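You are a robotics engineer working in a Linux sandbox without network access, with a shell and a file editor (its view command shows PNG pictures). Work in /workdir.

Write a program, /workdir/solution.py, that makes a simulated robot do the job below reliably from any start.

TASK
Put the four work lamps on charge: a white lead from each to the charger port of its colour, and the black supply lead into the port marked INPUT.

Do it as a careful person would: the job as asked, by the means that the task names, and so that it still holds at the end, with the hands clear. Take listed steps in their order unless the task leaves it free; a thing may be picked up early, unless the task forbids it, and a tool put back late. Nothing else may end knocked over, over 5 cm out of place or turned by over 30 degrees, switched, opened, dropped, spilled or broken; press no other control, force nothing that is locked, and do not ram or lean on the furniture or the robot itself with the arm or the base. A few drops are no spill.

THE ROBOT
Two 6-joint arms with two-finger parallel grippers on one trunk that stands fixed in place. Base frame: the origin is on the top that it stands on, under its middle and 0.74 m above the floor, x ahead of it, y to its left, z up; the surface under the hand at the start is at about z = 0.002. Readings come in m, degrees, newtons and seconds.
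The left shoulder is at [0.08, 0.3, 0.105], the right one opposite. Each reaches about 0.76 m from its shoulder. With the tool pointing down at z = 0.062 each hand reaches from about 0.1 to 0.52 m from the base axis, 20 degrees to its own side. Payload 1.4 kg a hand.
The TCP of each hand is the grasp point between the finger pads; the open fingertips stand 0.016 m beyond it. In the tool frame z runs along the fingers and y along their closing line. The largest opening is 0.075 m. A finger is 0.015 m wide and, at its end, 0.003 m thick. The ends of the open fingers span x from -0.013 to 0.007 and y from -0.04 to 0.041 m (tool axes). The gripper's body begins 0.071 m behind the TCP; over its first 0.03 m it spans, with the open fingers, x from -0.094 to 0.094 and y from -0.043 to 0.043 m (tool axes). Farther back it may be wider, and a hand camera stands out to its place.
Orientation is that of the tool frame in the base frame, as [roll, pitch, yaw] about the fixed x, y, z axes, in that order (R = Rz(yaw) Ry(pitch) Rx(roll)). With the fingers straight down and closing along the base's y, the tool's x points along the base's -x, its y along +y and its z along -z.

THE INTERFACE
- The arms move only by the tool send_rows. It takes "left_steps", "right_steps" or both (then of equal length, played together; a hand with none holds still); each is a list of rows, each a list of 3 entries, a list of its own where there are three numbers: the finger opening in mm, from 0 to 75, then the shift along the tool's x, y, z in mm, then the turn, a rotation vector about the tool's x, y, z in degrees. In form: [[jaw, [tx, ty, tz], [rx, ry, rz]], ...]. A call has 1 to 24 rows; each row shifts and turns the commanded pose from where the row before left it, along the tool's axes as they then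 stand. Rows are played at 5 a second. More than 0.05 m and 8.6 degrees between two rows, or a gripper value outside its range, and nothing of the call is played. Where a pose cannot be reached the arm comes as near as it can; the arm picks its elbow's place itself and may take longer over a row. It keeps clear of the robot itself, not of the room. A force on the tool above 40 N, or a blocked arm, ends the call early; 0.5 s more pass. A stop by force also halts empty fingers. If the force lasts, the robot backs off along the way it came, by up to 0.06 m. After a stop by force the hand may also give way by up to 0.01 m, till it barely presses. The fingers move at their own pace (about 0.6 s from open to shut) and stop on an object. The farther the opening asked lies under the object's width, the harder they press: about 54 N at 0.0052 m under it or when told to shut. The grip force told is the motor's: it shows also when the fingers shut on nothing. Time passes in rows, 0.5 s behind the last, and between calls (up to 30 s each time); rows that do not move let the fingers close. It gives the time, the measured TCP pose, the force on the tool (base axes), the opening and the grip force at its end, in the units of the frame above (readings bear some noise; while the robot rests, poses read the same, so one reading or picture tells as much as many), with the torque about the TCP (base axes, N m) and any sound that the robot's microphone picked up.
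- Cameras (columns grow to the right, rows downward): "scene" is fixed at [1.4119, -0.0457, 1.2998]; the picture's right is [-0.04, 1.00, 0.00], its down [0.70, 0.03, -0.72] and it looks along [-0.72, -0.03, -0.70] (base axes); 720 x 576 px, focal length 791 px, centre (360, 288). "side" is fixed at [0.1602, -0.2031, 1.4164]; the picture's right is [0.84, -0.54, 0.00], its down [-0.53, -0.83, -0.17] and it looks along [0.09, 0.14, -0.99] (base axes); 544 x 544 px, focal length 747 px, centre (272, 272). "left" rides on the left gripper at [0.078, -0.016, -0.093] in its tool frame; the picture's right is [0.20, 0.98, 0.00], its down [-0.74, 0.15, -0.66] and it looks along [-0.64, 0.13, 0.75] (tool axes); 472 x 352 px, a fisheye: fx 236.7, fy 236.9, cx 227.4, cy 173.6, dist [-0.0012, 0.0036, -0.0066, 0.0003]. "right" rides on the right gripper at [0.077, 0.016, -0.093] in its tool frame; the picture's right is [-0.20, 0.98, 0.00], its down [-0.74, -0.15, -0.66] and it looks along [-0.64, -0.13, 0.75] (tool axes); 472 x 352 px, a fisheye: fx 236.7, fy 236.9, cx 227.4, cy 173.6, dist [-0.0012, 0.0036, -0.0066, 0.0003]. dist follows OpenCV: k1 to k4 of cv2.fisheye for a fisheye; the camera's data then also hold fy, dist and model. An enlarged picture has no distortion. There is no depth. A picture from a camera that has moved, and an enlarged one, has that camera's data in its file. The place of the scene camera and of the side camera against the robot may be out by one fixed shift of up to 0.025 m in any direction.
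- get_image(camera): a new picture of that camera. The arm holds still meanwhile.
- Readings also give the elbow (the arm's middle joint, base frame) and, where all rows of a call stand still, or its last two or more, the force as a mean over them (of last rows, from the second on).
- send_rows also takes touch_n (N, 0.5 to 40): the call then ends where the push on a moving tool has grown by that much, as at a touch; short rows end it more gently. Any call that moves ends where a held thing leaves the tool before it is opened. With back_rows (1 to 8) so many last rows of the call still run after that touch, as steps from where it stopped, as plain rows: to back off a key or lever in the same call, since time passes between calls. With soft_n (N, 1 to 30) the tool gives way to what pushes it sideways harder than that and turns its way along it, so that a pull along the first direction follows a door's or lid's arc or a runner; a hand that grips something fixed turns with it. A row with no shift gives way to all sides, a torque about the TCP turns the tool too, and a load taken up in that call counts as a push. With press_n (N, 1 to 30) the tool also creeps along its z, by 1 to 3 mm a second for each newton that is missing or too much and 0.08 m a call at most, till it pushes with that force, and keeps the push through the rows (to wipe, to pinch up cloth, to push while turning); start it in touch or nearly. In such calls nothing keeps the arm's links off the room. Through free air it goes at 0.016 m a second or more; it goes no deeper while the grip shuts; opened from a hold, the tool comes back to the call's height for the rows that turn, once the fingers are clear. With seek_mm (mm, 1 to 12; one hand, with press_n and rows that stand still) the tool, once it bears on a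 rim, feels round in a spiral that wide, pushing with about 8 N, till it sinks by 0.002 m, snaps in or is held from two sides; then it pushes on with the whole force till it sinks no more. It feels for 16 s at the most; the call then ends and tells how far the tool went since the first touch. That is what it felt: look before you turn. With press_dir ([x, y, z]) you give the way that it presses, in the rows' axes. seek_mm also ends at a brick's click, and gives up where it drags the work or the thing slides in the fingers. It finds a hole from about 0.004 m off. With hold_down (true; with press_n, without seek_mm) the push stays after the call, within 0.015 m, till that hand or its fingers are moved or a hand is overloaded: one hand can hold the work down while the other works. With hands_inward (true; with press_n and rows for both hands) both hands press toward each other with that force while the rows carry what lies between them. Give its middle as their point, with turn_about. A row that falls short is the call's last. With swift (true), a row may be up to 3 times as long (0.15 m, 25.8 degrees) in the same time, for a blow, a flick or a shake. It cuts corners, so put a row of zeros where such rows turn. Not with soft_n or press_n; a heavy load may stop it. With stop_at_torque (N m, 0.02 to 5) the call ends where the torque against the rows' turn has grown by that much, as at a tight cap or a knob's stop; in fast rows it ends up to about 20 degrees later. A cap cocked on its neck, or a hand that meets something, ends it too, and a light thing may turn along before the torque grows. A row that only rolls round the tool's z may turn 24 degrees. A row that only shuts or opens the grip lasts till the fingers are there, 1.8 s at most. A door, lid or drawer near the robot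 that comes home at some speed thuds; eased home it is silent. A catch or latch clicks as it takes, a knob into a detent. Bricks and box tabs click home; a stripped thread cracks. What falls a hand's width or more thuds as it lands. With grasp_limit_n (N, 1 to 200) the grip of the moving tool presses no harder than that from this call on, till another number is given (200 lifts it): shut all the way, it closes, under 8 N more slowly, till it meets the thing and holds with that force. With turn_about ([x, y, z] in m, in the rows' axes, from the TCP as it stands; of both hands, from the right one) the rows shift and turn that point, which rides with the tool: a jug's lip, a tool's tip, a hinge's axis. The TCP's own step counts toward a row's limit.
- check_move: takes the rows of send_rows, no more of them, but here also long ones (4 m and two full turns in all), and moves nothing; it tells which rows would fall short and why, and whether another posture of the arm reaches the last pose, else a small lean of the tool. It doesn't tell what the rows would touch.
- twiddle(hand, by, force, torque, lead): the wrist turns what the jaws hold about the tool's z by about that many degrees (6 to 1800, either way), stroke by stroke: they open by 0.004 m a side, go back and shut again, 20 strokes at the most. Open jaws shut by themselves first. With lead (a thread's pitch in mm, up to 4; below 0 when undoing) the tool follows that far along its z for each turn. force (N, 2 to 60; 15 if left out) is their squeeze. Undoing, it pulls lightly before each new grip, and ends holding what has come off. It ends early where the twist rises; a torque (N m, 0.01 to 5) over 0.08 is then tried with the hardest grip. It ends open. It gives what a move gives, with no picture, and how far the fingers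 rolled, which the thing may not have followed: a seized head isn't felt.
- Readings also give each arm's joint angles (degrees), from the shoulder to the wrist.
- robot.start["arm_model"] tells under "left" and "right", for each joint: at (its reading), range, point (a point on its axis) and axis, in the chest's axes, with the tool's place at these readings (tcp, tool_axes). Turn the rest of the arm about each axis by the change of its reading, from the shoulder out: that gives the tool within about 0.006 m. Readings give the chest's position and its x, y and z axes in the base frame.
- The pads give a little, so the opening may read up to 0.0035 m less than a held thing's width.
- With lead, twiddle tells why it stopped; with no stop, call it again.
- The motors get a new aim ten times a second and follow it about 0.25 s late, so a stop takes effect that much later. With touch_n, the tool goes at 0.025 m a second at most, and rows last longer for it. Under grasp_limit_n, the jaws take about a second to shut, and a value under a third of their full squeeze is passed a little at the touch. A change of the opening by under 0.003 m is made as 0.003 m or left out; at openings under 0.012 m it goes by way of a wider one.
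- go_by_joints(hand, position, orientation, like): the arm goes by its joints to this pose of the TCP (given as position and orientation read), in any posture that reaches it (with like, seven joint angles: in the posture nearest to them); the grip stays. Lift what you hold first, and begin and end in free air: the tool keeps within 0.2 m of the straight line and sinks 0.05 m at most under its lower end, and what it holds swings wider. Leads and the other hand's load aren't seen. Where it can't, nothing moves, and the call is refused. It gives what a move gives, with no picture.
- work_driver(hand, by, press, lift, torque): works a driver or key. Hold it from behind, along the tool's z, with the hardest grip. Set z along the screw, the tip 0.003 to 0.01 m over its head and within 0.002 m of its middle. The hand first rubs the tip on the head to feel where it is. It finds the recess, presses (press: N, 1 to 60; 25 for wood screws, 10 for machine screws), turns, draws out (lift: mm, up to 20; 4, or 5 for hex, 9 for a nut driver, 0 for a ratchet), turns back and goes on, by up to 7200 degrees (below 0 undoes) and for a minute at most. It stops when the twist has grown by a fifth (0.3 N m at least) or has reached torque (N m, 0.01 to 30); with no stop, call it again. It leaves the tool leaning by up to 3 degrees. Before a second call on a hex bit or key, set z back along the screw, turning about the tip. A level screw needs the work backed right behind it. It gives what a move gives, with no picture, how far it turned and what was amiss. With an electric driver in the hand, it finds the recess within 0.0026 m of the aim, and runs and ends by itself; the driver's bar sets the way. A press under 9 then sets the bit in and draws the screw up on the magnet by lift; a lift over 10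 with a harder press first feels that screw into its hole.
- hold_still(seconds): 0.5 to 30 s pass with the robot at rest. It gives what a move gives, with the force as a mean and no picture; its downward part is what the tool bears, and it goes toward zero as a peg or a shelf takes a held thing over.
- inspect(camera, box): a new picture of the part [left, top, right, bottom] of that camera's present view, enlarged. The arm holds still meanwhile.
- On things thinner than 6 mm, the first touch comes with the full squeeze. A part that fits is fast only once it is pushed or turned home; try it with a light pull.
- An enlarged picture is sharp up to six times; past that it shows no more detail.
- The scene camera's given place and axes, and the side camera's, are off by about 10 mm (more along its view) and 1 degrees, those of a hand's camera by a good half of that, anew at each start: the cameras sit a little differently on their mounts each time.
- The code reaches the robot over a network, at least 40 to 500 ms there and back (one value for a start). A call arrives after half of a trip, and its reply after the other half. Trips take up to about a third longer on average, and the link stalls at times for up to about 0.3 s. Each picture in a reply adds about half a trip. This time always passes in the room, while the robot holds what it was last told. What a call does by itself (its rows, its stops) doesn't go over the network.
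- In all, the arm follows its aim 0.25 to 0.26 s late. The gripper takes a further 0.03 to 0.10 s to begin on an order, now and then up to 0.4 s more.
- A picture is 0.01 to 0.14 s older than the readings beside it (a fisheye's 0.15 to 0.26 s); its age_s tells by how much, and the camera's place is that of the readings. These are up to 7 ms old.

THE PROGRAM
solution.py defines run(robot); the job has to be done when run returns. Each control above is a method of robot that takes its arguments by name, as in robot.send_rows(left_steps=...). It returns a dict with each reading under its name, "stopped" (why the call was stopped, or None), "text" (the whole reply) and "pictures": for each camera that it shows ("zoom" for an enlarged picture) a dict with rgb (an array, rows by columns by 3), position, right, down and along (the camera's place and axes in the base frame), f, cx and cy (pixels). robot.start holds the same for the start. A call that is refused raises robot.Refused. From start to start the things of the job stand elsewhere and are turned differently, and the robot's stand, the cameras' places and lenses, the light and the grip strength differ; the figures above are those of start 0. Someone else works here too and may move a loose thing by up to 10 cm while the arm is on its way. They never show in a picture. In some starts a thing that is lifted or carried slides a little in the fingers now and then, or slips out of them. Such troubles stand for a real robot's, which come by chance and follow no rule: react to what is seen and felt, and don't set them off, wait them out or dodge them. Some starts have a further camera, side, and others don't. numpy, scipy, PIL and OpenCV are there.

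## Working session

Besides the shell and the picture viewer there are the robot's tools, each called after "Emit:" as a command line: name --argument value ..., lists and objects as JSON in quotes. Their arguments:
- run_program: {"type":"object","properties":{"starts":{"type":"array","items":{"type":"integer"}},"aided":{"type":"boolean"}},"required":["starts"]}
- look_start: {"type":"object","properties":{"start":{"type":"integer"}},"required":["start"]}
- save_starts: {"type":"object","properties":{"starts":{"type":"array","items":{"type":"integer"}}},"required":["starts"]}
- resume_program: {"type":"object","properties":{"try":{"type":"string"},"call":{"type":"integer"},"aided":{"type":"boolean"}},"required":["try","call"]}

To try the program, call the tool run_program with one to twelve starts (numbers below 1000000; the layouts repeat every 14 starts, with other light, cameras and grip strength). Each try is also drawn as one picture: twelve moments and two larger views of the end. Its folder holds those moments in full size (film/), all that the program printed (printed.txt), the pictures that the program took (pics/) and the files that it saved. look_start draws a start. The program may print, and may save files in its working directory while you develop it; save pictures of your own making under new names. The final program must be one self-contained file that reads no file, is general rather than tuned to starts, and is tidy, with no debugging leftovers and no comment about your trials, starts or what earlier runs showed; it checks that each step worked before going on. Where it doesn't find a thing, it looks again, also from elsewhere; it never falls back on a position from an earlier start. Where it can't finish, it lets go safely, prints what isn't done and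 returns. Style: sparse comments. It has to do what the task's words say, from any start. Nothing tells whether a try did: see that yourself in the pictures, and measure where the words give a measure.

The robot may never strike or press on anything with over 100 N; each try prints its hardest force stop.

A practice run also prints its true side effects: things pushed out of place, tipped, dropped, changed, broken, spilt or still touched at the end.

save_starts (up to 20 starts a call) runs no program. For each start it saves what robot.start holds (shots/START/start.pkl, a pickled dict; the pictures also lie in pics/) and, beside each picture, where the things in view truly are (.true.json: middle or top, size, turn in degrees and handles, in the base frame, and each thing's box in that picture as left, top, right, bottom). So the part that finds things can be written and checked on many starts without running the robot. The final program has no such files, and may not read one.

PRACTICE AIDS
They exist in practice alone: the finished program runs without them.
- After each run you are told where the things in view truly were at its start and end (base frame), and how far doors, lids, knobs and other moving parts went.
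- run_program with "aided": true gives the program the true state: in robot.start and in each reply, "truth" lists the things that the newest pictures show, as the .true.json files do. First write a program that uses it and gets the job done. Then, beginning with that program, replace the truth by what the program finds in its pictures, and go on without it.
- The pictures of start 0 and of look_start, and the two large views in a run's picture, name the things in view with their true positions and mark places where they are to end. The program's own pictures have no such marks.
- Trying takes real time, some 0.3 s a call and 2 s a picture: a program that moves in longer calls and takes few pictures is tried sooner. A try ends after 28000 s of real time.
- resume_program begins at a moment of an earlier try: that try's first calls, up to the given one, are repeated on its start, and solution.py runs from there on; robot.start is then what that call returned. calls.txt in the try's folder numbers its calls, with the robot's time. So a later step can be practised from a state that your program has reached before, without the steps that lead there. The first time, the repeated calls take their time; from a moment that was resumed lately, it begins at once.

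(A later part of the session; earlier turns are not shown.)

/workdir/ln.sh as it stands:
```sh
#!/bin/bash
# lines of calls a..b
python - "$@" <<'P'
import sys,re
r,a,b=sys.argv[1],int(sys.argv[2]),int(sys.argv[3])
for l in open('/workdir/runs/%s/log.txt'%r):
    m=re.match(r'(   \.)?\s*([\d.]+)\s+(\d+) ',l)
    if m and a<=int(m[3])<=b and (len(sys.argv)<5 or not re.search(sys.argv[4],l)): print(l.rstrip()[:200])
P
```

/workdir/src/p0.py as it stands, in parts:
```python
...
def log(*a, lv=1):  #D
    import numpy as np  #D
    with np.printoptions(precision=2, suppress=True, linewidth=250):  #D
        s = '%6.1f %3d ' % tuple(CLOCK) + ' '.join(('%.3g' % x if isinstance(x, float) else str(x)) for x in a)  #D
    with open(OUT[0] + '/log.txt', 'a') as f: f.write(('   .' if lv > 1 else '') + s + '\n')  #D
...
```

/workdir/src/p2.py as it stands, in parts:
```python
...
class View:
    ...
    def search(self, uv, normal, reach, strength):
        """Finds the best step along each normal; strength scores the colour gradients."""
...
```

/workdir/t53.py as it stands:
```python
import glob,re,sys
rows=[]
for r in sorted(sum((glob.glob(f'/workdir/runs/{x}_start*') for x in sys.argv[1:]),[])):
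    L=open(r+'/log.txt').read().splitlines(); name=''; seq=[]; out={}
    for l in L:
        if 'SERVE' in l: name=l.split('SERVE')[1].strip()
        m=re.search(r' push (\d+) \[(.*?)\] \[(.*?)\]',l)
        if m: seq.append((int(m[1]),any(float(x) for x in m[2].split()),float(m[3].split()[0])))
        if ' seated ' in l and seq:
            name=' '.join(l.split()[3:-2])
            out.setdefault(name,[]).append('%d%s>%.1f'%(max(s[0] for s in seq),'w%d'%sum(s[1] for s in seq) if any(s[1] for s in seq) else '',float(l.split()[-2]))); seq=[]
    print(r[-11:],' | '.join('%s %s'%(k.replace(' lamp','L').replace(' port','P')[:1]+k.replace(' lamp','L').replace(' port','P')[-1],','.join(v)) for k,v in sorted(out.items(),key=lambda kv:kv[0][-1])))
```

```bash
cd /workdir; for r in runs/033_start1*; do echo "== $r"; grep -E "seated INPUT|SERVE|TROUBLE|STOPPED" $r/log.txt | awk '{printf "%s ", $0; print ""}' | grep -E "INPUT" | cut -c1-60 | tr '\n' ';'; echo; done; python t53.py 033
```

```text
== runs/033_start112
 201.9 100 SERVE INPUT ; 248.3 147 seated INPUT 3.44 0.0172 1 ; 250.3 150 seated INPUT 4.03 0.0208 0.987 ; 802.2 675 SERVE INPUT ; 805.1 678 seated INPUT 3.46 0.132 1 ; 807.2 681 seated INPUT 4.05 0.0935 0.987 ; 835.5 716 seated INPUT 8.34 0.496 1 ; 859.9 737 seated INPUT 8.52 0.68 1 ;
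== runs/033_start113
 155.9  75 SERVE INPUT ; 209.3 122 seated INPUT 3.65 0.283 1 ; 211.9 125 seated INPUT 3.99 0.189 1 ; 804.0 681 SERVE INPUT ; 807.0 684 seated INPUT 3.59 0.307 1 ; 809.4 687 seated INPUT 3.93 0.00287 1 ; 839.3 722 seated INPUT 8.72 0.99 1 ; 865.0 743 seated INPUT 8.62 1.01 1 ;
== runs/033_start114
 244.4  99 SERVE INPUT ; 308.9 144 seated INPUT 3.51 0.039 1 ; 312.4 147 seated INPUT 3.79 0.0559 1 ; 980.3 610 SERVE INPUT ; 986.5 613 seated INPUT 3.34 0.24 1 ; 990.2 616 seated INPUT 3.85 0.154 1 ;1034.2 651 seated INPUT 8.57 0.681 1 ;1068.9 672 seated INPUT 8.56 0.711 1 ;
== runs/033_start115
 165.8  77 SERVE INPUT ; 223.8 123 seated INPUT 3.19 0.193 1 ; 226.3 126 seated INPUT 3.54 0.0417 1 ; 777.9 617 SERVE INPUT ; 781.4 620 seated INPUT 2.95 0.318 1 ; 783.8 623 seated INPUT 3.56 0.068 0.987 ; 815.7 658 seated INPUT 8.95 1.96 1 ; 843.0 679 seated INPUT 8.79 1.86 1 ;
== runs/033_start116
 302.1 140 SERVE INPUT ; 360.7 185 seated INPUT 3.15 0.091 1 ; 364.2 188 seated INPUT 3.5 0.121 0.987 ;1198.4 763 SERVE INPUT ;1204.0 767 seated INPUT 3.37 0.328 1 ;1207.2 770 seated INPUT 3.6 0.233 0.987 ;1248.1 808 seated INPUT 8.14 0.682 1 ;1255.1 814 seated INPUT 7.98 0.783 1 ;1258.1 817 seated INPUT 8.03 0.76 1 ;
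== runs/033_start117
 207.3  99 SERVE INPUT ; 256.3 144 seated INPUT 3.28 0.474 1 ; 258.9 147 seated INPUT 3.5 0.41 1 ; 767.9 657 SERVE INPUT ; 771.5 660 seated INPUT 3.34 0.63 1 ; 773.9 663 seated INPUT 3.49 0.514 1 ; 804.5 698 seated INPUT 8.54 0.651 1 ; 830.4 719 seated INPUT 8.65 0.791 1 ;
== runs/033_start118
 252.6  99 SERVE INPUT ; 314.8 138 seated INPUT 3.18 0.091 1 ; 318.6 141 seated INPUT 3.74 0.19 0.987 ;1095.9 654 SERVE INPUT ;1100.4 657 seated INPUT 3.12 0.138 1 ;1104.3 660 seated INPUT 3.81 0.251 0.987 ;1144.6 689 seated INPUT 8.64 0.222 1 ;1180.8 710 seated INPUT 8.8 0.313 1 ;
== runs/033_start119
 216.6 115 SERVE INPUT ; 270.0 160 seated INPUT 3.59 0.0534 1 ; 272.3 163 seated INPUT 4.16 0.0209 0.987 ; 785.8 645 SERVE INPUT ; 789.0 648 seated INPUT 3.71 0.243 1 ; 791.2 651 seated INPUT 4.3 0.166 1 ; 821.6 686 seated INPUT 8.37 0.329 1 ; 846.3 707 seated INPUT 8.53 0.425 1 ;
== runs/033_start120
 165.6  79 SERVE INPUT ; 222.2 130 seated INPUT 3.94 0.101 1 ; 225.0 133 seated INPUT 4.18 0.0857 1 ; 768.2 687 SERVE INPUT ; 771.0 690 seated INPUT 3.94 0.155 1 ; 773.2 693 seated INPUT 4.27 0.0635 1 ; 802.6 728 seated INPUT 8.58 1.22 1 ; 828.3 749 seated INPUT 8.68 1.27 1 ;
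== runs/033_start121
 280.2 137 SERVE INPUT ; 331.9 180 seated INPUT 3.55 0.127 1 ; 334.7 183 seated INPUT 3.9 0.0608 1 ; 993.9 815 SERVE INPUT ; 997.2 818 seated INPUT 3.57 0.164 1 ; 999.7 821 seated INPUT 3.91 0.0526 1 ;1032.0 856 seated INPUT 8.57 0.44 1 ;1059.5 877 seated INPUT 8.62 0.521 1 ;
== runs/033_start122
 283.8 101 SERVE INPUT ; 353.7 152 seated INPUT 3.77 0.171 1 ; 356.7 155 seated INPUT 3.78 0.0673 1 ;1064.9 716 SERVE INPUT ;1069.0 719 seated INPUT 3.42 0.113 1 ;1071.8 722 seated INPUT 3.93 0.115 1 ;1108.7 757 seated INPUT 8.7 0.607 1 ;1138.9 778 seated INPUT 8.66 0.615 1 ;
== runs/033_start123
 213.8 101 SERVE INPUT ; 265.7 149 seated INPUT 3.69 0.31 1 ; 267.9 152 seated INPUT 3.63 0.193 1 ; 876.6 717 SERVE INPUT ; 879.7 720 seated INPUT 3.66 0.282 1 ; 882.0 723 seated INPUT 3.63 0.192 1 ; 912.8 758 seated INPUT 8.74 0.982 1 ; 938.5 779 seated INPUT 8.84 1 1 ;
33_start112 y1 16w1>0.4 | g1 17>0.1 | y3 14>0.2 | r3 11>0.1 | r3 14>0.1 | I4 14>0.0 | I4 17w1>0.5 | b5 17w1>0.8 | b5 14>0.2 | g9 17w1>0.7
33_start113 g1 23>0.2 | g2 17w1>0.2 | r2 17>0.2 | b2 17w1>0.0 | b2 14>0.4 | I2 17w1>1.0 | I5 14>0.3 | g5 17>0.7 | y9 14>0.3 | y9 17>0.3 | r9 17w1>0.4
33_start114 I1 11>0.0 | y1 17>0.1 | g3 17>0.3 | b3 14>0.6 | y5 11>0.5 | r5 14>0.5 | g5 17w1>0.7 | r6 14>0.1 | I7 17w1>0.7 | b9 17>0.3
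33_start115 b1 14>0.4 | y2 14>0.2 | r2 11>1.2 | b2 17w1>0.1 | g3 11>0.2 | I5 17w1>2.0 | y6 16w1>1.2 | r7 14>0.2 | I9 11>0.2 | g9 14>0.9
33_start116 r2 14>0.2 | r4 14>0.3 | I4 17w1>0.7 | I5 14>0.1 | y5 17>0.1 | y8 12>1.0
33_start117 r1 23>1.0 | g1 17w1>1.1 | r2 17>0.1 | b4 14>0.1 | I4 17w1>0.7 | g5 14>0.1 | b5 23>1.1 | b6 17>0.1 | y7 14>0.2 | I8 11>0.5 | y8 14>0.3 | r9 14>0.2
33_start118 b3 14>0.1 | y4 17>0.1 | g4 14>0.2 | I4 14>0.2 | b5 17w1>0.8 | y7 16w1>0.1 | r7 17w1>0.2 | I8 8>0.1 | r8 17>0.1 | g9 14>0.2
33_start119 r1 17w1>0.8 | y3 14>0.4 | b6 17w1>0.3 | I7 17w1>0.3 | y8 18w2>0.0 | r8 17>0.2 | g8 17w1>0.8 | I9 14>0.1 | g9 17>0.2 | b9 14>0.0
33_start120 g2 17w1>0.8 | I4 14>0.1 | y4 16w2>0.1 | r4 14>0.3 | r5 17>0.2 | g5 14>0.1 | b7 20>1.3 | y8 17>0.1 | y8 23>1.3 | b8 14>0.4 | I8 17w1>1.2 | b9 17>0.3
33_start121 b1 17w1>0.6 | y3 10w5>0.4 | r3 20>1.0 | g3 17w1>0.6 | b4 23>1.7 | I5 11>0.1 | g5 17>0.1 | b5 17>0.1 | r6 14>0.0 | r6 17>0.3 | y7 14>0.1 | I7 17w1>0.4
33_start122 b1 17w1>0.4 | r1 17>0.0 | g1 14>0.5 | r2 14>0.2 | r2 23>0.1 | g3 14>0.0 | b3 17>0.2 | y5 16>0.6 | I7 14>0.2 | I7 17w1>0.6 | y9 14>0.2
33_start123 g1 17w1>0.7 | g3 20>0.2 | y4 17w1>1.3 | y4 14>0.2 | r4 14>1.0 | r4 20>1.1 | b4 17w1>0.6 | I4 17w1>1.0 | r6 17>0.2 | I9 11>0.3 | b9 11>0.1
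```

```bash
cd /workdir; python - <<'E'
import glob,re,numpy as np
D={}
for r in sorted(glob.glob('runs/03[0-3]_start*')):
    for l in open(r+'/log.txt'):
        m=re.search(r'(\d+) seated (INPUT|\w+ lamp|\w+ port) (.*)',l)
        if m:
            v=[float(x) for x in m[3].split()]
            if v[-1]>0.5: D.setdefault(m[2].split()[-1],[]).append(v[0])
for k,v in D.items():
    v=np.array(v); h,e=np.histogram(v,np.arange(2,11.1,0.25)); print(k,len(v),[(float(a),int(b)) for a,b in zip(e,h) if b])
E
cat src/p4.py; cat src/p1.py
```

```text
INPUT 112 [(2.75, 1), (3.0, 4), (3.25, 8), (3.5, 17), (3.75, 12), (4.0, 4), (4.25, 2), (7.25, 1), (7.5, 3), (7.75, 4), (8.0, 5), (8.25, 7), (8.5, 32), (8.75, 10), (9.0, 2)]
lamp 236 [(8.0, 1), (8.25, 4), (8.5, 3), (9.0, 12), (9.25, 133), (9.5, 76), (9.75, 7)]
port 288 [(3.75, 6), (4.0, 8), (4.25, 7), (4.5, 5), (4.75, 6), (5.0, 11), (5.25, 7), (5.5, 2), (7.0, 1), (7.25, 1), (8.0, 1), (8.25, 5), (8.5, 3), (8.75, 19), (9.0, 100), (9.25, 104), (9.5, 2)]
# ---------------------------------------------------------------- plugs
# A plug's frame lies in the middle of its shoulder, x out of the tip, z up.

def ring(x, r, n=24):
    a = np.arange(n) * 2 * np.pi / n
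    return np.c_[np.full(n, x), r * np.cos(a), r * np.sin(a)]


def slab(x, w, h):
    return np.array([(x, a * w, b * h) for a in (-1, 1) for b in (-1, 1)], float)


def rounded_box(x0, x1, w, h, r):
    turns = [unit(d) for d in itertools.product((0, 0.5, 1), repeat=3) if max(d) == 1]
    return np.array([(x, a * (w - r), b * (h - r)) + r * d * (s, a, b) for x, s in ((x0 + r, -1), (x1 - r, 1))
                     for a in (-1, 1) for b in (-1, 1) for d in turns])


def arc(x, r, a0, a1, n):
    a = np.radians(np.linspace(a0, a1, n))
    return np.c_[np.full(n, x * MM), r * MM * np.sin(a), r * MM * np.cos(a), np.zeros(n), np.cos(a), -np.sin(a)]


class Shape:
    def __init__(self, width, height, reach, body, tip, creases):
        self.width, self.height, self.reach = width * MM, height * MM, reach * MM
        self.body, self.tip, self.creases = np.vstack(body) * MM, np.vstack(tip) * MM, np.vstack(creases)


FLAT = Shape(16, 9.4, 9, [rounded_box(-28, 0, 8, 4.7, 2.1)], [slab(0, 6, 2.25), slab(6.95, 6, 2.25), slab(9, 5.4, 0.9)],
             [line((0, -5.5, 2.25), (0, 5.5, 2.25), 12), *(line((9, -5, z), (9, 5, z), 12) for z in (-0.9, 0.9)),
              *(line((0.5, y, 2.25), (6.7, y, 2.25), 8) for y in (-6, 6)),
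              *(line((7, 6 * side, 2.25), (9, 5.4 * side, 0.9), 3) for side in (-1, 1))])
ROUND = Shape(10.3, 10.3, 9.05, [ring(-27.7, 4.3), ring(-25.85, 5.16), ring(-0.64, 5.16), ring(0, 4.56)],
              [ring(0, 2.73), ring(7.42, 2.73), ring(9.05, 1.62)],
              [arc(0, 2.73, -65, 65, 9), arc(9.05, 1.62, -70, 70, 7), arc(0, 4.56, -70, 70, 11),
               arc(-0.64, 5.16, -70, 70, 11)])
SHAPES = {"flat": FLAT, "round": ROUND, "black": ROUND}
LIKELY = 0.6


def outline(view, M, points, spacing):
    """Edge samples round a convex part's silhouette, normals outward, and the silhouette itself."""
    uv = view.project(apply(M, points)).astype(np.float32)
    hull = cv2.convexHull(uv, returnPoints=False)[:, 0]
    a, b = points[hull], points[np.roll(hull, -1)]
    run = np.r_[0, np.cumsum(dist(uv[hull], uv[np.roll(hull, -1)]))]
    s = np.arange(spacing / 2, run[-1], spacing)
    k = np.searchsorted(run, s) - 1
    t = ((s - run[k]) / (run[k + 1] - run[k]))[:, None]
    return np.hstack([a[k] + t * (b[k] - a[k]), unit(b[k] - a[k])]), uv[hull]


def plug_parts(view, M, kind, back=-1.0):
    """The plug's visible edges ahead of x = back."""
    shape = SHAPES[kind]
    px = view.f / M[2, 3] * MM
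    body, body_hull = outline(view, M, shape.body, max(2.0, 0.8 * px))
    tip, tip_hull = outline(view, M, shape.tip, max(2.0, 0.8 * px))
    body = body[(body[:, 0] > back) & ((body[:, 0] > -26 * MM) | (np.abs(body[:, 1]) > 3.5 * MM))]
    body = body[~within(tip_hull, view.project(apply(M, body[:, :3])), 0.3 * px)]
    tip = tip[tip[:, 0] > 0.6 * MM]
    if inv(M)[0, 3] > 0.02 and px > 4:
        tip = shape.creases if kind == "flat" else np.vstack([tip, shape.creases])
    else:
        tip = tip[~within(body_hull, view.project(apply(M, tip[:, :3])))]
    return [(view, body, differs), (view, tip, differs)]


def lying(view, guess, loose=1.0):
    """A prior for a plug on the table."""
    return lambda M: offset(guess, view.pose @ M) / [0.02, 0.02 * loose, 0.3, 0.005, 0.005, 0.002 * loose]


def spread(*limits_and_counts):
    axes = [np.linspace(-limit, limit, n) for limit, n in limits_and_counts]
    return [g.ravel() for g in np.meshgrid(*axes)]


def all_edges(parts):
    return np.vstack([edges for _, edges, _ in parts])


def fit_plug(view, guess, kind, loose=1.0, wide=False):
    """The pose of a lying plug near the guess and the share of its outline that was found."""
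    M = inv(view.pose) @ guess
    px = view.f / np.linalg.norm(M[:3, 3]) * MM
    n = 2 * int(np.clip(1.6 * px, 3, 7)) + 1
    sideways = (7.5 * MM, 2 * n + 3) if wide else (3 * MM, n)
    along, front, rear = spread((7 * MM, n if wide else 2 * n + 1), sideways, sideways)
    moves = np.c_[0 * along, 0 * along, (front - rear) / 0.028, along, front, 0 * along]
    M = vote(view, M, all_edges(plug_parts(view, M, kind)), moves)[0]
    reaches = np.clip(np.round(np.array([0.9, 0.7, 0.5]) * px), 2, 8)
    M, error = fit_edges(M, lambda M: plug_parts(view, M, kind), reaches, lying(view, guess, loose), 0.3)
    return view.pose @ M, (error < max(0.5, 0.25 * px)).sum() / max(len(error), 30)


def fit_close(view, plug):
    """Like fit_plug, from just above a plug that may also lie with its tail or its nose lifted."""
    flat = level(plug.pose, TABLE_Z + SHAPES[plug.kind].height / 2)
    others = [flat, flat @ shift(6 * MM), flat @ shift(-6 * MM), flat @ pitched(0.25),
              flat @ shift(-28 * MM) @ pitched(-0.25) @ shift(28 * MM)]
    fits = []
    for wide, guess in itertools.product((False, True), [plug.pose] + others):
        fits.append(fit_plug(view, guess, plug.kind, 4.0, wide))
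        if fits[-1][1] > 0.88:
            break
    return max(fits, key=lambda fit: fit[1])


def likeness(view, plug, kind):
    """From 0 to about 1: body, strain relief and cord stand out alike, and all round them is table."""
    shape, M, sign = SHAPES[kind], inv(view.pose) @ plug, -1 if kind == "black" else 1
    x, y = np.meshgrid(np.arange(-62.0, 35), np.arange(-22.0, 23))
    P = apply(M, np.stack([x, y, 0 * x], -1) * MM)
    uv, seen, px = view.project(P), view.sees(P), view.f / np.linalg.norm(M[:3, 3]) * MM
    if seen[(x > -44) & (x < 14) & (np.abs(y) < 11)].mean() < 0.95:
        return 0.0
    colour = np.log(view.sample(uv) + 12)
    tone = sign * colour.mean(-1)
    hull, tip = (outline(view, M, points, 9.0)[1] for points in (shape.body, shape.tip))
    out = ~within(hull, uv, 1.2 * px) & ~within(tip, uv, 1.5 * px) & seen
    body = within(hull, uv, -1.2 * px) & ~within(tip, uv, px) & seen
    flanks = [out & (x > -28) & (x < 0) & (side * y > 0) for side in (-1, 1)]
    close, far = within(hull, uv, 4.5 * px), np.abs(y) > 11
    if body.sum() < 100 or min((flank & part).sum() for flank in flanks for part in (close, far)) < 20:
        return 0.0
    ground = np.percentile(tone[(flanks[0] | flanks[1]) & close], 35)
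    contrast = np.median(tone[body]) - ground
    left, right = (np.median(colour[flank & far], 0) for flank in flanks)
    crevice = contrast > 1.3 or np.abs(left - right).max() > 0.45 or max(np.ptp(left), np.ptp(right)) > 0.3
    if contrast < 0.2 or (crevice and kind == "black"):
        return 0.0
    on = np.clip((tone - ground) / contrast * 2.5 - 0.4, 0, 1)
    thin = np.clip((tone - ndimage.grey_opening(tone, (9, 9))) / contrast * 2.5 - 0.4, 0, 1) * seen

    def share(patch):
        return on[patch].mean() if patch.sum() > 8 else 0.3

    def cord(beyond):
        fan = (beyond > 3) & (beyond < 22) & (np.abs(y) < 4 + 0.7 * beyond)
        return (thin * fan).max(0)[fan.any(0)].mean()

    relief = share(out & (x < -29) & (x > -36) & (np.abs(y) <= 1))
    neck = min(share(out & (x < -31) & (x > -42) & (side * y >= 4) & (side * y <= 8)) for side in (-1, 1))
    nose = share(out & (x > 1) & (x < 14) & (np.abs(y) <= shape.width / MM / 2 + 1))
    stray = sum(share(flank & close) for flank in flanks) + neck + nose + 1.5 * cord(x - 10)
    return max(0.0, 0.55 * share(body) + 0.1 * relief + 0.35 * cord(-35 - x) - 0.25 * stray)


def middle_of(plug):
    return apply(plug, (-14 * MM, 0, 0))


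class Plug:
    """A loose plug; mate is the one at the other end of its lead."""

    def __init__(self, kind, pose, merit=0.0):
        self.kind, self.pose, self.merit, self.mate = kind, pose, merit, None

    @property
    def place(self):
        return middle_of(self.pose)[:2]


def plug_guesses(view, x, y, kinds):
    top = Map(view, x, y, 8 * MM, 1.25 * MM)
    for kind in kinds:
        half, sign = SHAPES[kind].width / MM / 2, -1 if kind == "black" else 1

        def score(box):
            quarters = [box(0, dx, dy * (half - 2.3), 10, 3) for dx in (-7, 7) for dy in (-1, 1)]
            inner = np.min([value for value, _ in quarters], 0)
            sides = np.sort([box(0, dx, dy * (half + 6), 10, 3)[0] for dx in (-7, 7) for dy in (-1, 1)], 0)[2]
            ends = [np.minimum(box(0, dx, -5.5, 5, 3)[0], box(0, dx, 5.5, 5, 3)[0]) for dx in (-23, 23)]
            ends.append(np.minimum(box(0, -32, 0, 9, 7)[0], box(0, 32, 0, 9, 7)[0]))
            clear = (np.min([share for _, share in quarters], 0) > 0.9) & (box(1, 0, 0, 24, 6)[0] < 0.36)
            return np.where(clear, inner - np.max([sides, *ends], 0) - 0.06, 0).astype(np.float32)

        peaks = top.sweep([sign * top.tone, top.vivid], np.radians(np.arange(0, 180, 10)), score, 0.01)
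        for (_, middle), turn in itertools.product(peaks[:16], (0, np.pi)):
            yield kind, level(middle, TABLE_Z + SHAPES[kind].height / 2) @ frame(yawed(turn)) @ shift(14 * MM)


def examine(view, guess, kind):
    """The plug of this kind that fits best near the guess; a merit over LIKELY means that it is one."""
    plugs = []
    for pitch, loose, wide, doubt in ((0.0, 1.0, False, 0.0), (0.0, 1.0, True, 0.0), (0.4, 4.0, False, 0.03)):
        pose, share = fit_plug(view, guess @ pitched(pitch), kind, loose, wide)
        alike = likeness(view, pose, kind)
        plugs.append(Plug(kind, pose, (share + alike) / 2 - doubt))
        if share > 0.78 or alike < 0.36:
            break
    return max(plugs, key=lambda plug: plug.merit)


def find_plugs(view, x, y, kinds=tuple(SHAPES), least=LIKELY):
    """Plugs lying in this part of the table, best first."""
    found, kept = [], []
    for kind, guess in plug_guesses(view, x, y, kinds):
        if likeness(view, guess, kind) > 0.1:
            along = max((-11, -6, 0, 6, 11), key=lambda d: likeness(view, guess @ shift(d * MM), kind))
            found += [examine(view, guess @ shift(d * MM), kind) for d in {0, along}]
    # The top of a flat plug can pass for a round one, but not the other way round.
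    for plug in sorted(found, key=lambda p: -p.merit - 0.12 * (p.kind == "flat")):
        if plug.merit > least and all(dist(plug.place, other.place) > 0.014 for other in kept):
            kept.append(plug)
    return kept


def fit_seated(view, port, kind):
    """How deep (mm) and how far askew a plug sits in a port, and the share of its edges that was found."""
    shape = SHAPES[kind]
    view.hide(block(port, (0, 40), (-60, 60), (-26, 26.5)))
    home = inv(view.pose) @ port

    def parts(M):
        return plug_parts(view, M, kind)[:1]

    def prior(M):
        return offset(home, M) / [0.02, 0.02, 0.08, 0.01, 0.0008, 0.0003]

    M = home @ shift(-3 * MM)
    for ranges in (((6 * MM, 13), (2.5 * MM, 21), (0.24, 33)), ((7 * MM, 71), (0, 1), (0, 1))):
        along, aside, skew = spread(*ranges)
        M = vote(view, M, all_edges(parts(M)), np.c_[0 * along, 0 * along, skew, along, aside, 0 * along])[0]
        M, error = fit_edges(M, parts, (5, 4, 3), prior, 0.3)
    off = offset(home, M)
    return (off[3] + shape.reach) / MM, abs(off[2]), (error < 1.2).sum() / max(len(error), 30)


HELD = frame(np.diag([1.0, -1.0, -1.0]))
GRIP_BACK = 17 * MM


def usual_hold(kind):
    """Where a plug sits in the tool frame when it was pinched with the fingertips on the table."""
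    return shift(GRIP_BACK, 0, TIP_Z - SHAPES[kind].height / 2) @ HELD


def fit_held(view, mount, kind, guess, play):
    """The pose of a held plug in the tool frame, and the share of its edges that was found."""
    eye = inv(mount)

    def parts(M):
        return plug_parts(view, M, kind, max(-12 * MM, 11 * MM - (mount @ M)[0, 3]))

    def prior(M):
        return offset(guess, mount @ M) / [0.01, 0.04, 0.012, 0.006, 0.0003, play]

    along, down, pitch = spread((9 * MM, 91), (4 * MM, 5), (0.16, 5))
    M = eye @ guess
    M = vote(view, M, all_edges(parts(M)), np.c_[0 * along, pitch, 0 * along, along, 0 * along, down])[0]
    M, error = fit_edges(M, parts, (8, 5, 3, 3), prior, 0.3)
    return mount @ M, (error < 1.2).mean()


"""Plugs the four work lamps and the supply lead into the charger."""
import contextlib
import functools
import itertools
import math
import re

import cv2
import numpy as np
from scipy import ndimage, optimize, sparse
from scipy.sparse import csgraph
from scipy.spatial.transform import Rotation

MM = 1e-3
TABLE_Z, TOP_Z = 2 * MM, 54 * MM
DOWN = np.diag([-1.0, 1.0, -1.0])
EX, EY, EZ = np.eye(3)


# ---------------------------------------------------------------- geometry

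def rotv(v):
    return cv2.Rodrigues(np.asarray(v, float))[0]


def logr(R):
    return Rotation.from_matrix(R).as_rotvec()


def yawed(angle):
    return rotv(EZ * angle)


def frame(R=np.eye(3), p=(0, 0, 0)):
    M = np.eye(4)
    M[:3, :3], M[:3, 3] = R, p
    return M


def shift(x=0.0, y=0.0, z=0.0):
    return frame(p=(x, y, z))


def inv(M):
    return frame(M[:3, :3].T, -M[:3, :3].T @ M[:3, 3])


def apply(M, P):
    return np.asarray(P, float) @ M[:3, :3].T + M[:3, 3]


def nudge(M, x):
    """M turned by x[:3] and shifted by x[3:] in its own axes."""
    return M @ frame(rotv(x[:3]), x[3:])


def offset(A, B):
    D = inv(A) @ B
    return np.r_[logr(D[:3, :3]), D[:3, 3]]


def heading(M):
    return np.arctan2(M[1, 0], M[0, 0])


def level(M, z):
    return frame(yawed(heading(M)), (M[0, 3], M[1, 3], z))


def pitched(angle):
    return frame(rotv(EY * angle))


def unit(v):
    v = np.asarray(v, float)
    return v / (np.linalg.norm(v, axis=-1, keepdims=True) + 1e-12)


def dist(a, b):
    return np.linalg.norm(np.asarray(a) - np.asarray(b), axis=-1)


def wrap(a):
    return (a + np.pi) % (2 * np.pi) - np.pi


def line(a, b, n):
    """n samples of a straight edge given in mm: rows of point and direction."""
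    a, b = np.array(a, float) * MM, np.array(b, float) * MM
    s = (np.arange(n)[:, None] + 0.5) / n
    return np.hstack([a + s * (b - a), np.tile(unit(b - a), (n, 1))])


def within(polygon, points, margin=0.0):
    """Whether points lie in a convex polygon, as cv2.convexHull orders it."""
    inside = True
    for corner, side in zip(polygon, unit(np.roll(polygon, -1, 0) - polygon)):
        inside = inside & (side[0] * (points[..., 1] - corner[1]) - side[1] * (points[..., 0] - corner[0]) > -margin)
    return inside


def patch(M, x, y, z=0.0):
    """Corners of a rectangle of a frame, given by its ranges in mm."""
    return apply(M, np.array([(a, b, z) for a in x for b in y]) * MM)


def block(M, x, y, z):
    return np.vstack([patch(M, x, y, height) for height in z])


def down_at(x, y, z, yaw=0.0):
    return frame(yawed(yaw) @ DOWN, (x, y, z))
```

```bash
cd /workdir; python - <<'E'
import glob,re,numpy as np
for r in sorted(glob.glob('runs/03[0-3]_start*')):
    S={}
    for l in open(r+'/log.txt'):
        m=re.search(r'(\d+) seated (INPUT|\w+ lamp|\w+ port) (.*)',l)
        if m:
            v=[float(x) for x in m[3].split()]
            S.setdefault(m[2],[]).append((int(m[1]),v[0]))
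    for k,v in S.items():
        if any(6.5<d<(8.2 if k=='INPUT' else 8.7) for _,d in v): print(r[5:],k,v)
E
grep -E "heard|push |seated|tip " runs/033_start116/log.txt | awk '$2>780 || $3>780' | grep -v "^   \." | tail -20
```

```text
030_start17 yellow port [(472, 3.84), (475, 3.88), (513, 8.97), (918, 2.86), (921, 8.59)]
031_start17 INPUT [(139, 8.76), (919, 8.07)]
031_start17 green port [(252, 9.24), (922, 8.45)]
031_start17 blue port [(841, 7.77), (844, 4.69), (847, 6.37), (898, 9.24), (913, 9.11)]
031_start19 red port [(475, 9.3), (908, 7.42), (911, 7.22), (961, 9.57)]
031_start22 blue port [(680, 7.54), (683, 6.97), (686, 7.6), (771, 9.17), (786, 9.22)]
031_start40 yellow port [(249, 3.95), (252, 3.82), (290, 8.87), (934, 8.45)]
032_start100 INPUT [(151, 8.77), (738, 7.4), (741, 7.5), (815, 8.54), (976, 8.46)]
032_start100 green port [(539, 4.27), (542, 4.2), (580, 9.12), (818, 9.14), (979, 8.12)]
032_start104 yellow port [(266, 5.17), (269, 5.09), (313, 8.81), (751, 8.48)]
032_start105 INPUT [(172, 9.06), (758, 7.8), (877, 7.57), (880, 7.64)]
032_start105 red port [(473, 5.68), (476, 5.54), (516, 9.16), (764, 7.66), (767, 5.55), (770, 4.46), (856, 9.36), (886, 9.32)]
032_start106 yellow lamp [(198, 8.73), (663, 8.65)]
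032_start108 INPUT [(128, 8.3), (772, 8.02)]
032_start108 yellow port [(327, 5.49), (330, 5.37), (368, 9.06), (769, 8.34)]
032_start109 INPUT [(151, 8.59), (768, 7.99)]
032_start110 INPUT [(138, 8.64), (694, 7.9)]
032_start110 yellow port [(245, 9.24), (691, 8.33)]
033_start116 INPUT [(185, 3.15), (188, 3.5), (767, 3.37), (770, 3.6), (808, 8.14), (814, 7.98), (817, 8.03)]
033_start117 red port [(342, 5.32), (345, 5.08), (392, 8.61), (725, 8.56)]
033_start119 yellow lamp [(231, 8.68), (718, 8.44)]
033_start120 green lamp [(543, 8.12), (739, 8.3)]
033_start121 yellow lamp [(288, 8.33), (888, 8.46)]
 614.6 387 heard snap
 614.6 388 push 14 [0. 0. 0.] [9.26 0.16 0.54] [13.  -0.9 -0.6]
 625.1 396 seated red port 9.42 0.174 1
1204.0 767 seated INPUT 3.37 0.328 1
1207.2 770 seated INPUT 3.6 0.233 0.987
1222.2 782 push 5 [0. 0. 0.] [ 3.61  0.02 -0.03] [5.3 0.8 0.1]
1224.6 785 push 8 [0. 0. 0.] [ 3.62  0.03 -0.04] [ 9.5  0.1 -0.1]
1227.0 788 push 11 [0. 0. 0.] [ 3.64  0.03 -0.05] [13.1  1.2 -0.6]
1229.4 791 push 14 [0. 0. 0.] [ 3.7   0.03 -0.01] [14.5 -0.7  0. ]
1232.2 794 push 17 [-0.33  0.    0.  ] [ 6.45 -0.01 -0.05] [18.6  0.5  1.3]
1235.1 796 heard snap
1235.1 797 push 17 [0. 0. 0.] [8.32 0.08 0.06] [14.2 -2.5 -1.6]
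1237.5 800 push 17 [0. 0. 0.] [ 8.5   0.05 -0.01] [18.1 -2.6 -0.6]
1248.1 808 seated INPUT 8.14 0.682 1
1251.7 811 seated yellow port 9.28 0.0536 1
1255.1 814 seated INPUT 7.98 0.783 1
1258.1 817 seated INPUT 8.03 0.76 1
1261.5 820 seated red port 9.29 0.191 1
1267.6 825 seated yellow lamp 9.42 0.858 1
1273.8 830 seated red lamp 9.43 0.401 1
```

```bash
cd /workdir; ./ln.sh 033_start120 510 545 "^   \." | tail -14; echo; ./ln.sh 033_start121 250 290 "^   \." | tail -16; echo;  ./ln.sh 033_start119 200 232 "^   \." | tail -12; echo; ./ln.sh 033_start117 345 393 "^   \." | tail -16; for r in runs/033_start1*; do echo -n "$(grep -c 'heard.*snap' $r/log.txt) "; done; for r in runs/032_start1*; do echo -n "$(grep -c 'heard.*snap' $r/log.txt) "; done
```

```text
 594.8 513 lined up [-1.34 -0.52 -0.29]
 598.4 518 push 5 [0. 0. 0.] [ 1.64  0.18 -0.12] [-0.2  2.3 -2.2]
 600.0 521 push 8 [0. 0. 0.] [ 2.82  0.18 -0.11] [ 5.1  2.5 -3.3]
 601.6 524 push 11 [0. 0. 0.] [ 3.74  0.18 -0.15] [ 9.2  1.6 -2.9]
 603.2 527 push 14 [0. 0. 0.] [ 4.22  0.17 -0.12] [10.7  2.  -2.7]
 605.4 530 push 17 [-0.33  0.    0.  ] [5.77 0.27 0.15] [12.7  5.6 -4.4]
 607.8 532 heard snap
 607.8 533 push 17 [0. 0. 0.] [ 8.52  0.22 -0.29] [17.2 -5.4  1. ]
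 616.4 540 visit green (180 72 54, -3)
 618.2 543 seated green lamp 8.12 0.813 1
 618.2 543 SERVE green port
 620.6 545 visit green (180 73 54, -3)

 399.4 260 short right hand would fall short: row 5 (row 5: the arm would meet the robot's body; short by 0.005 m and 1.0 degrees; no clear posture reaches the last pose from here; it does with the to
 402.4 263 push 6 [0. 0. 0.] [ 6.54 -0.13  0.61] [ 9.2  2.1 -1.1]
 402.4 264 short right hand would fall short: row 2, 3 (row 2: the arm would meet the robot's body; short by 0.001 m and 7.0 degrees; no clear posture reaches the last pose from here; it does with the
 402.4 265 short right hand would fall short: row 2, 3, 4, 5 (row 2: the arm would meet the robot's body; short by 0.005 m and 4.0 degrees; no clear posture reaches the last pose from here; it does wi
 402.4 266 short right hand would fall short: row 2, 3 (row 2: the arm would meet the robot's body; short by 0.001 m and 5.0 degrees; no clear posture reaches the last pose from here; it does with the
 402.4 267 short right hand would fall short: row 3 (row 3: the arm would meet the robot's body; short by 0.004 m and 1.0 degrees; no clear posture reaches the last pose from here; it does with the to
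 404.9 270 push 6 [0. 0. 0.] [ 6.59 -0.13  0.58] [ 9.4  1.2 -0.1]
 407.2 273 push 10 [0.33 0.   0.  ] [ 7.57 -0.35  0.57] [ 6.7 -1.8  0.7]
 407.2 274 short right hand would fall short: row 3, 4 (row 3: the arm would meet the robot's body; short by 0.003 m and 5.0 degrees; no clear posture reaches the last pose from here; it does with the
 407.2 275 short right hand would fall short: row 4 (row 4: the arm would meet the robot's body; short by 0.005 m and 1.0 degrees; no clear posture reaches the last pose from here; it does with the to
 409.8 277 heard snap
 409.8 278 push 6 [0. 0. 0.] [ 8.45 -0.13  0.61] [10.3  1.8  0.6]
 418.8 285 visit yellow (185 -285 54, 2)
 420.9 288 seated yellow lamp 8.33 0.44 1
 420.9 288 SERVE yellow port
 423.6 290 visit yellow (185 -286 54, 2)

 313.8 206 short right hand would fall short: row 3 (row 3: the arm would meet the robot's body; short by 0.004 m and 1.0 degrees; no clear posture reaches the last pose from here)
 316.1 209 push 14 [-0.33  0.    0.  ] [ 5.01 -0.14 -0.26] [16.8  2.9 -2.4]
 316.1 210 short right hand would fall short: row 3 (row 3: the arm would meet the robot's body; short by 0.005 m and 1.0 degrees; no clear posture reaches the last pose from here)
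 318.1 213 push 16 [0. 0. 0.] [ 5.45 -0.17 -0.26] [15.2 -2.3 -0.2]
 320.1 216 push 18 [0.33 0.   0.  ] [ 7.05 -0.18 -0.08] [16.4 -2.7 -0.4]
 320.1 217 short right hand would fall short: row 1, 2, 3, 4 (row 1: the arm would meet the robot's body; short by 0.005 m and 5.0 degrees; no clear posture reaches the last pose from here)
 320.1 218 short right hand would fall short: row 1, 2, 3, 4 (row 1: the arm would meet the robot's body; short by 0.002 m and 3.0 degrees; no clear posture reaches the last pose from here)
 322.5 220 heard snap
 322.5 221 push 16 [0. 0. 0.] [ 8.45 -0.22 -0.05] [17.2  2.9 -2.7]
 331.7 228 visit yellow (186 -260 54, 2)
 333.6 231 seated yellow lamp 8.68 0.014 1
 333.6 231 SERVE red lamp

 464.4 349 short right hand would fall short: row 7 (row 7: the arm would meet the robot's body; short by 0.003 m and 1.0 degrees; no clear posture reaches the last pose from here; it does with the to
 464.4 350 short right hand would fall short: row 6 (row 6: the arm would meet the robot's body; short by 0.032 m and 8.0 degrees; no clear posture reaches the last pose from here; it does with the to
 464.4 351 short right hand would fall short: row 5 (row 5: the arm would meet the robot's body; short by 0.017 m and 4.0 degrees; no clear posture reaches the last pose from here)
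 464.4 352 stance 27 2
 481.3 367 push 8 [0. 0. 0.] [ 5.11 -0.02 -0.43] [8.5 0.5 0.4]
 483.0 370 push 11 [0. 0. 0.] [ 5.37  0.32 -1.52] [13.3  2.   0.2]
 484.7 373 push 14 [0. 0. 0.] [ 5.51  0.34 -1.96] [16.   0.4 -1.3]
 486.4 376 push 17 [0. 0. 0.] [ 5.59  0.34 -2.2 ] [17.9  1.5 -2.4]
 488.1 379 push 20 [0. 0. 0.] [ 5.63  0.34 -2.25] [21.9  0.7 -0.2]
 490.0 381 STOPPED right stopped in row 3 (right hand): the arm was blocked (hand on something outside); the commanded pose is now the measured one [] [ 3.6 -0.4  1.4] 0.0081
 490.0 382 push 23 [0. 0. 0.] [ 7.7   0.13 -1.27] [ 3.6 -0.4  1.4]
 493.0 384 heard snap
 493.0 384 STOPPED right stopped in row 8 (right hand): the arm was blocked (hand on something outside); the commanded pose is now the measured one [] [ 2.3 -1.3  1.1] 0.0081
 493.0 385 push 23 [0. 0. 0.] [ 9.01  0.26 -1.4 ] [ 2.3 -1.3  1.1]
 501.3 392 seated red port 8.61 1.01 1
 501.3 392 SERVE green lamp
9 8 7 9 5 9 7 9 8 8 7 8 7 7 8 5 7 10 7 8 9 6 9 9 
```

```bash
cd /workdir; python - <<'E'
import glob,re,numpy as np
for r in sorted(glob.glob('runs/03[23]_start*')):
    cur=None; S={}
    for l in open(r+'/log.txt'):
        if l.startswith('   .'): continue
        m=re.search(r'SERVE (.*)',l)
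        if m: cur=m[1].strip(); S.setdefault(cur,dict(snap=0,d=[],f=0))
        if 'heard' in l and cur:
            if 'snap' in l: S[cur]['snap']+=1
            else: print('   other',r,l.strip())
        m=re.search(r'push (\d+) \[',l)
        if m: S[cur]['f']=max(S[cur]['f'],int(m[1]))
        m=re.search(r'(\d+) seated (INPUT|\w+ lamp|\w+ port) (\S+)',l)
        if m: S[m[2]]['d'].append(float(m[3]))
    print(r[9:],[(k,v['f'],v['d'][-1:]) for k,v in S.items() if not v['snap']])
E
```

```text
   other runs/032_start100 940.9 850 heard pop
start100 [('yellow lamp', 17, [9.38]), ('blue port', 29, [9.21])]
start101 [('yellow port', 17, [9.33]), ('red port', 17, [9.32])]
start102 [('green port', 17, [8.96])]
start103 [('yellow lamp', 14, [9.43]), ('yellow port', 20, [9.2]), ('green port', 20, [9.26]), ('blue port', 17, [9.26])]
start104 [('yellow port', 20, [8.48]), ('green port', 20, [9.09])]
   other runs/032_start105 1142.9 793 heard pop
start105 []
start106 [('yellow port', 20, [9.26]), ('green port', 23, [9.16])]
start107 [('green port', 20, [9.27])]
start108 []
start109 [('green port', 20, [9.18]), ('red port', 20, [9.28]), ('blue port', 20, [9.21])]
start110 []
start111 []
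start112 []
start113 [('yellow port', 17, [9.27])]
start114 [('yellow port', 17, [9.21]), ('blue port', 17, [9.27])]
start115 []
start116 [('blue lamp', 0, []), ('green lamp', 0, [])]
start117 []
start118 [('yellow port', 17, [9.34]), ('red port', 17, [9.37])]
start119 []
start120 [('red port', 17, [9.22])]
start121 [('green port', 17, [9.21])]
start122 [('yellow lamp', 16, [9.37]), ('red port', 23, [9.21])]
start123 [('green port', 20, [9.2])]
```

```bash
cd /workdir; ./ln.sh 032_start104 270 314 " short |pic |move |trim" | tail -32; python - <<'E'
import glob,re,numpy as np
# depth at which snaps were first heard / largest depth with no snap yet, for plugs that did snap
A=[]
for r in sorted(glob.glob('runs/03[23]_start*')):
    cur=None; last=None; sn=False
    for l in open(r+'/log.txt'):
        if l.startswith('   .'): continue
        m=re.search(r'SERVE (.*)',l)
        if m: cur=m[1].strip(); last=None; sn=False; done=False
        if 'heard snap' in l: sn=True
        m=re.search(r'push (\d+) \[.*?\] \[\s*(\S+)',l)
        if m:
            d=float(m[2])
            if sn and not done: A.append((cur.split()[-1],last,d)); done=True
            last=d
for k in ('INPUT','lamp','port'):
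    print(k,'before',sorted(a[1] for a in A if a[0]==k and a[1])[-8:],'after',sorted(a[2] for a in A if a[0]==k)[:8])
E
```

```text
 345.8 270 stance 28.5 1
   . 358.4 282 tip [ 0.18 -0.09  0.05  2.99  0.72 -0.04] F [ 2.9  1.6 -0.1] site [ 205.48 -114.89   54.11] [-0.03 -0.07  0.5 ]
   . 360.1 285 tip [ 0.33 -0.53  0.08  5.45  0.99  0.65] F [10.4  1.9 -0.1] site [ 202.76 -116.     55.35] [-0.39  0.69  0.61]
 360.1 285 push 8 [0. 0. 0.] [5.45 0.99 0.65] [10.4  1.9 -0.1]
   . 361.6 288 tip [ 0.31 -0.54  0.09  5.49  0.98  0.64] F [11.8  2.3  0.2] site [ 202.65 -116.08   55.47] [-0.42  0.68  0.7 ]
 361.6 288 push 8 [0. 0. 0.] [5.49 0.98 0.64] [11.8  2.3  0.2]
   . 363.2 291 tip [ 0.3  -0.5   0.1   5.51  0.99  0.75] F [13.9  0.4 -0.1] site [ 202.07 -116.75   55.47] [-0.44  0.82  0.79]
 363.2 291 push 11 [0. 0. 0.] [5.51 0.99 0.75] [13.9  0.4 -0.1]
   . 364.7 294 tip [ 0.23 -0.41  0.12  5.74  0.98  1.65] F [16.9  2.3  1.1] site [ 201.37 -117.32   55.62] [-0.51  0.91  0.87]
 364.7 294 push 14 [0. 0. 0.] [5.74 0.98 1.65] [16.9  2.3  1.1]
   . 366.3 297 tip [ 0.29 -0.48 -0.08  7.43  1.07  2.07] F [18.6  1.9  0. ] site [ 200.21 -117.48   55.98] [-0.65  1.24  0.95]
 366.3 297 push 17 [0. 0. 0.] [7.43 1.07 2.07] [18.6  1.9  0. ]
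   . 367.9 300 tip [ 0.3  -0.82 -0.07  9.39  1.09  2.02] F [20.4  2.6  0.3] site [ 200.84 -117.53   56.11] [-0.64  1.2   0.94]
 367.9 300 push 17 [0. 0. 0.] [9.39 1.09 2.02] [20.4  2.6  0.3]
   . 369.4 303 tip [ 0.15 -0.65 -0.07  9.39  1.09  1.93] F [19.7  2.6 -1.1] site [ 200.84 -117.51   56.07] [-0.68  1.18  0.95]
 369.4 303 push 17 [0. 0. 0.] [9.39 1.09 1.93] [19.7  2.6 -1.1]
   . 371.0 306 tip [ 0.15 -0.62 -0.08  9.39  1.09  1.98] F [22.5  2.6  0. ] site [ 200.09 -118.06   56.06] [-0.79  1.3   0.95]
 371.0 306 push 20 [0. 0. 0.] [9.39 1.09 1.98] [22.5  2.6  0. ]
 378.5 313 seated yellow port 8.81 1
 378.5 313 SERVE red lamp
INPUT before [5.16, 5.16, 5.2, 5.36, 5.61, 5.63, 6.45, 7.5] after [7.86, 8.13, 8.31, 8.32, 8.82, 8.98, 9.01, 9.02]
lamp before [7.38, 7.46, 7.57, 7.69, 7.72, 7.73, 7.78, 7.8] after [8.14, 8.19, 8.45, 8.45, 8.47, 8.5, 8.52, 8.58]
port before [5.85, 5.98, 6.04, 6.13, 6.26, 6.29, 6.56, 7.7] after [7.67, 8.03, 8.24, 8.52, 8.75, 8.86, 8.89, 8.96]
```

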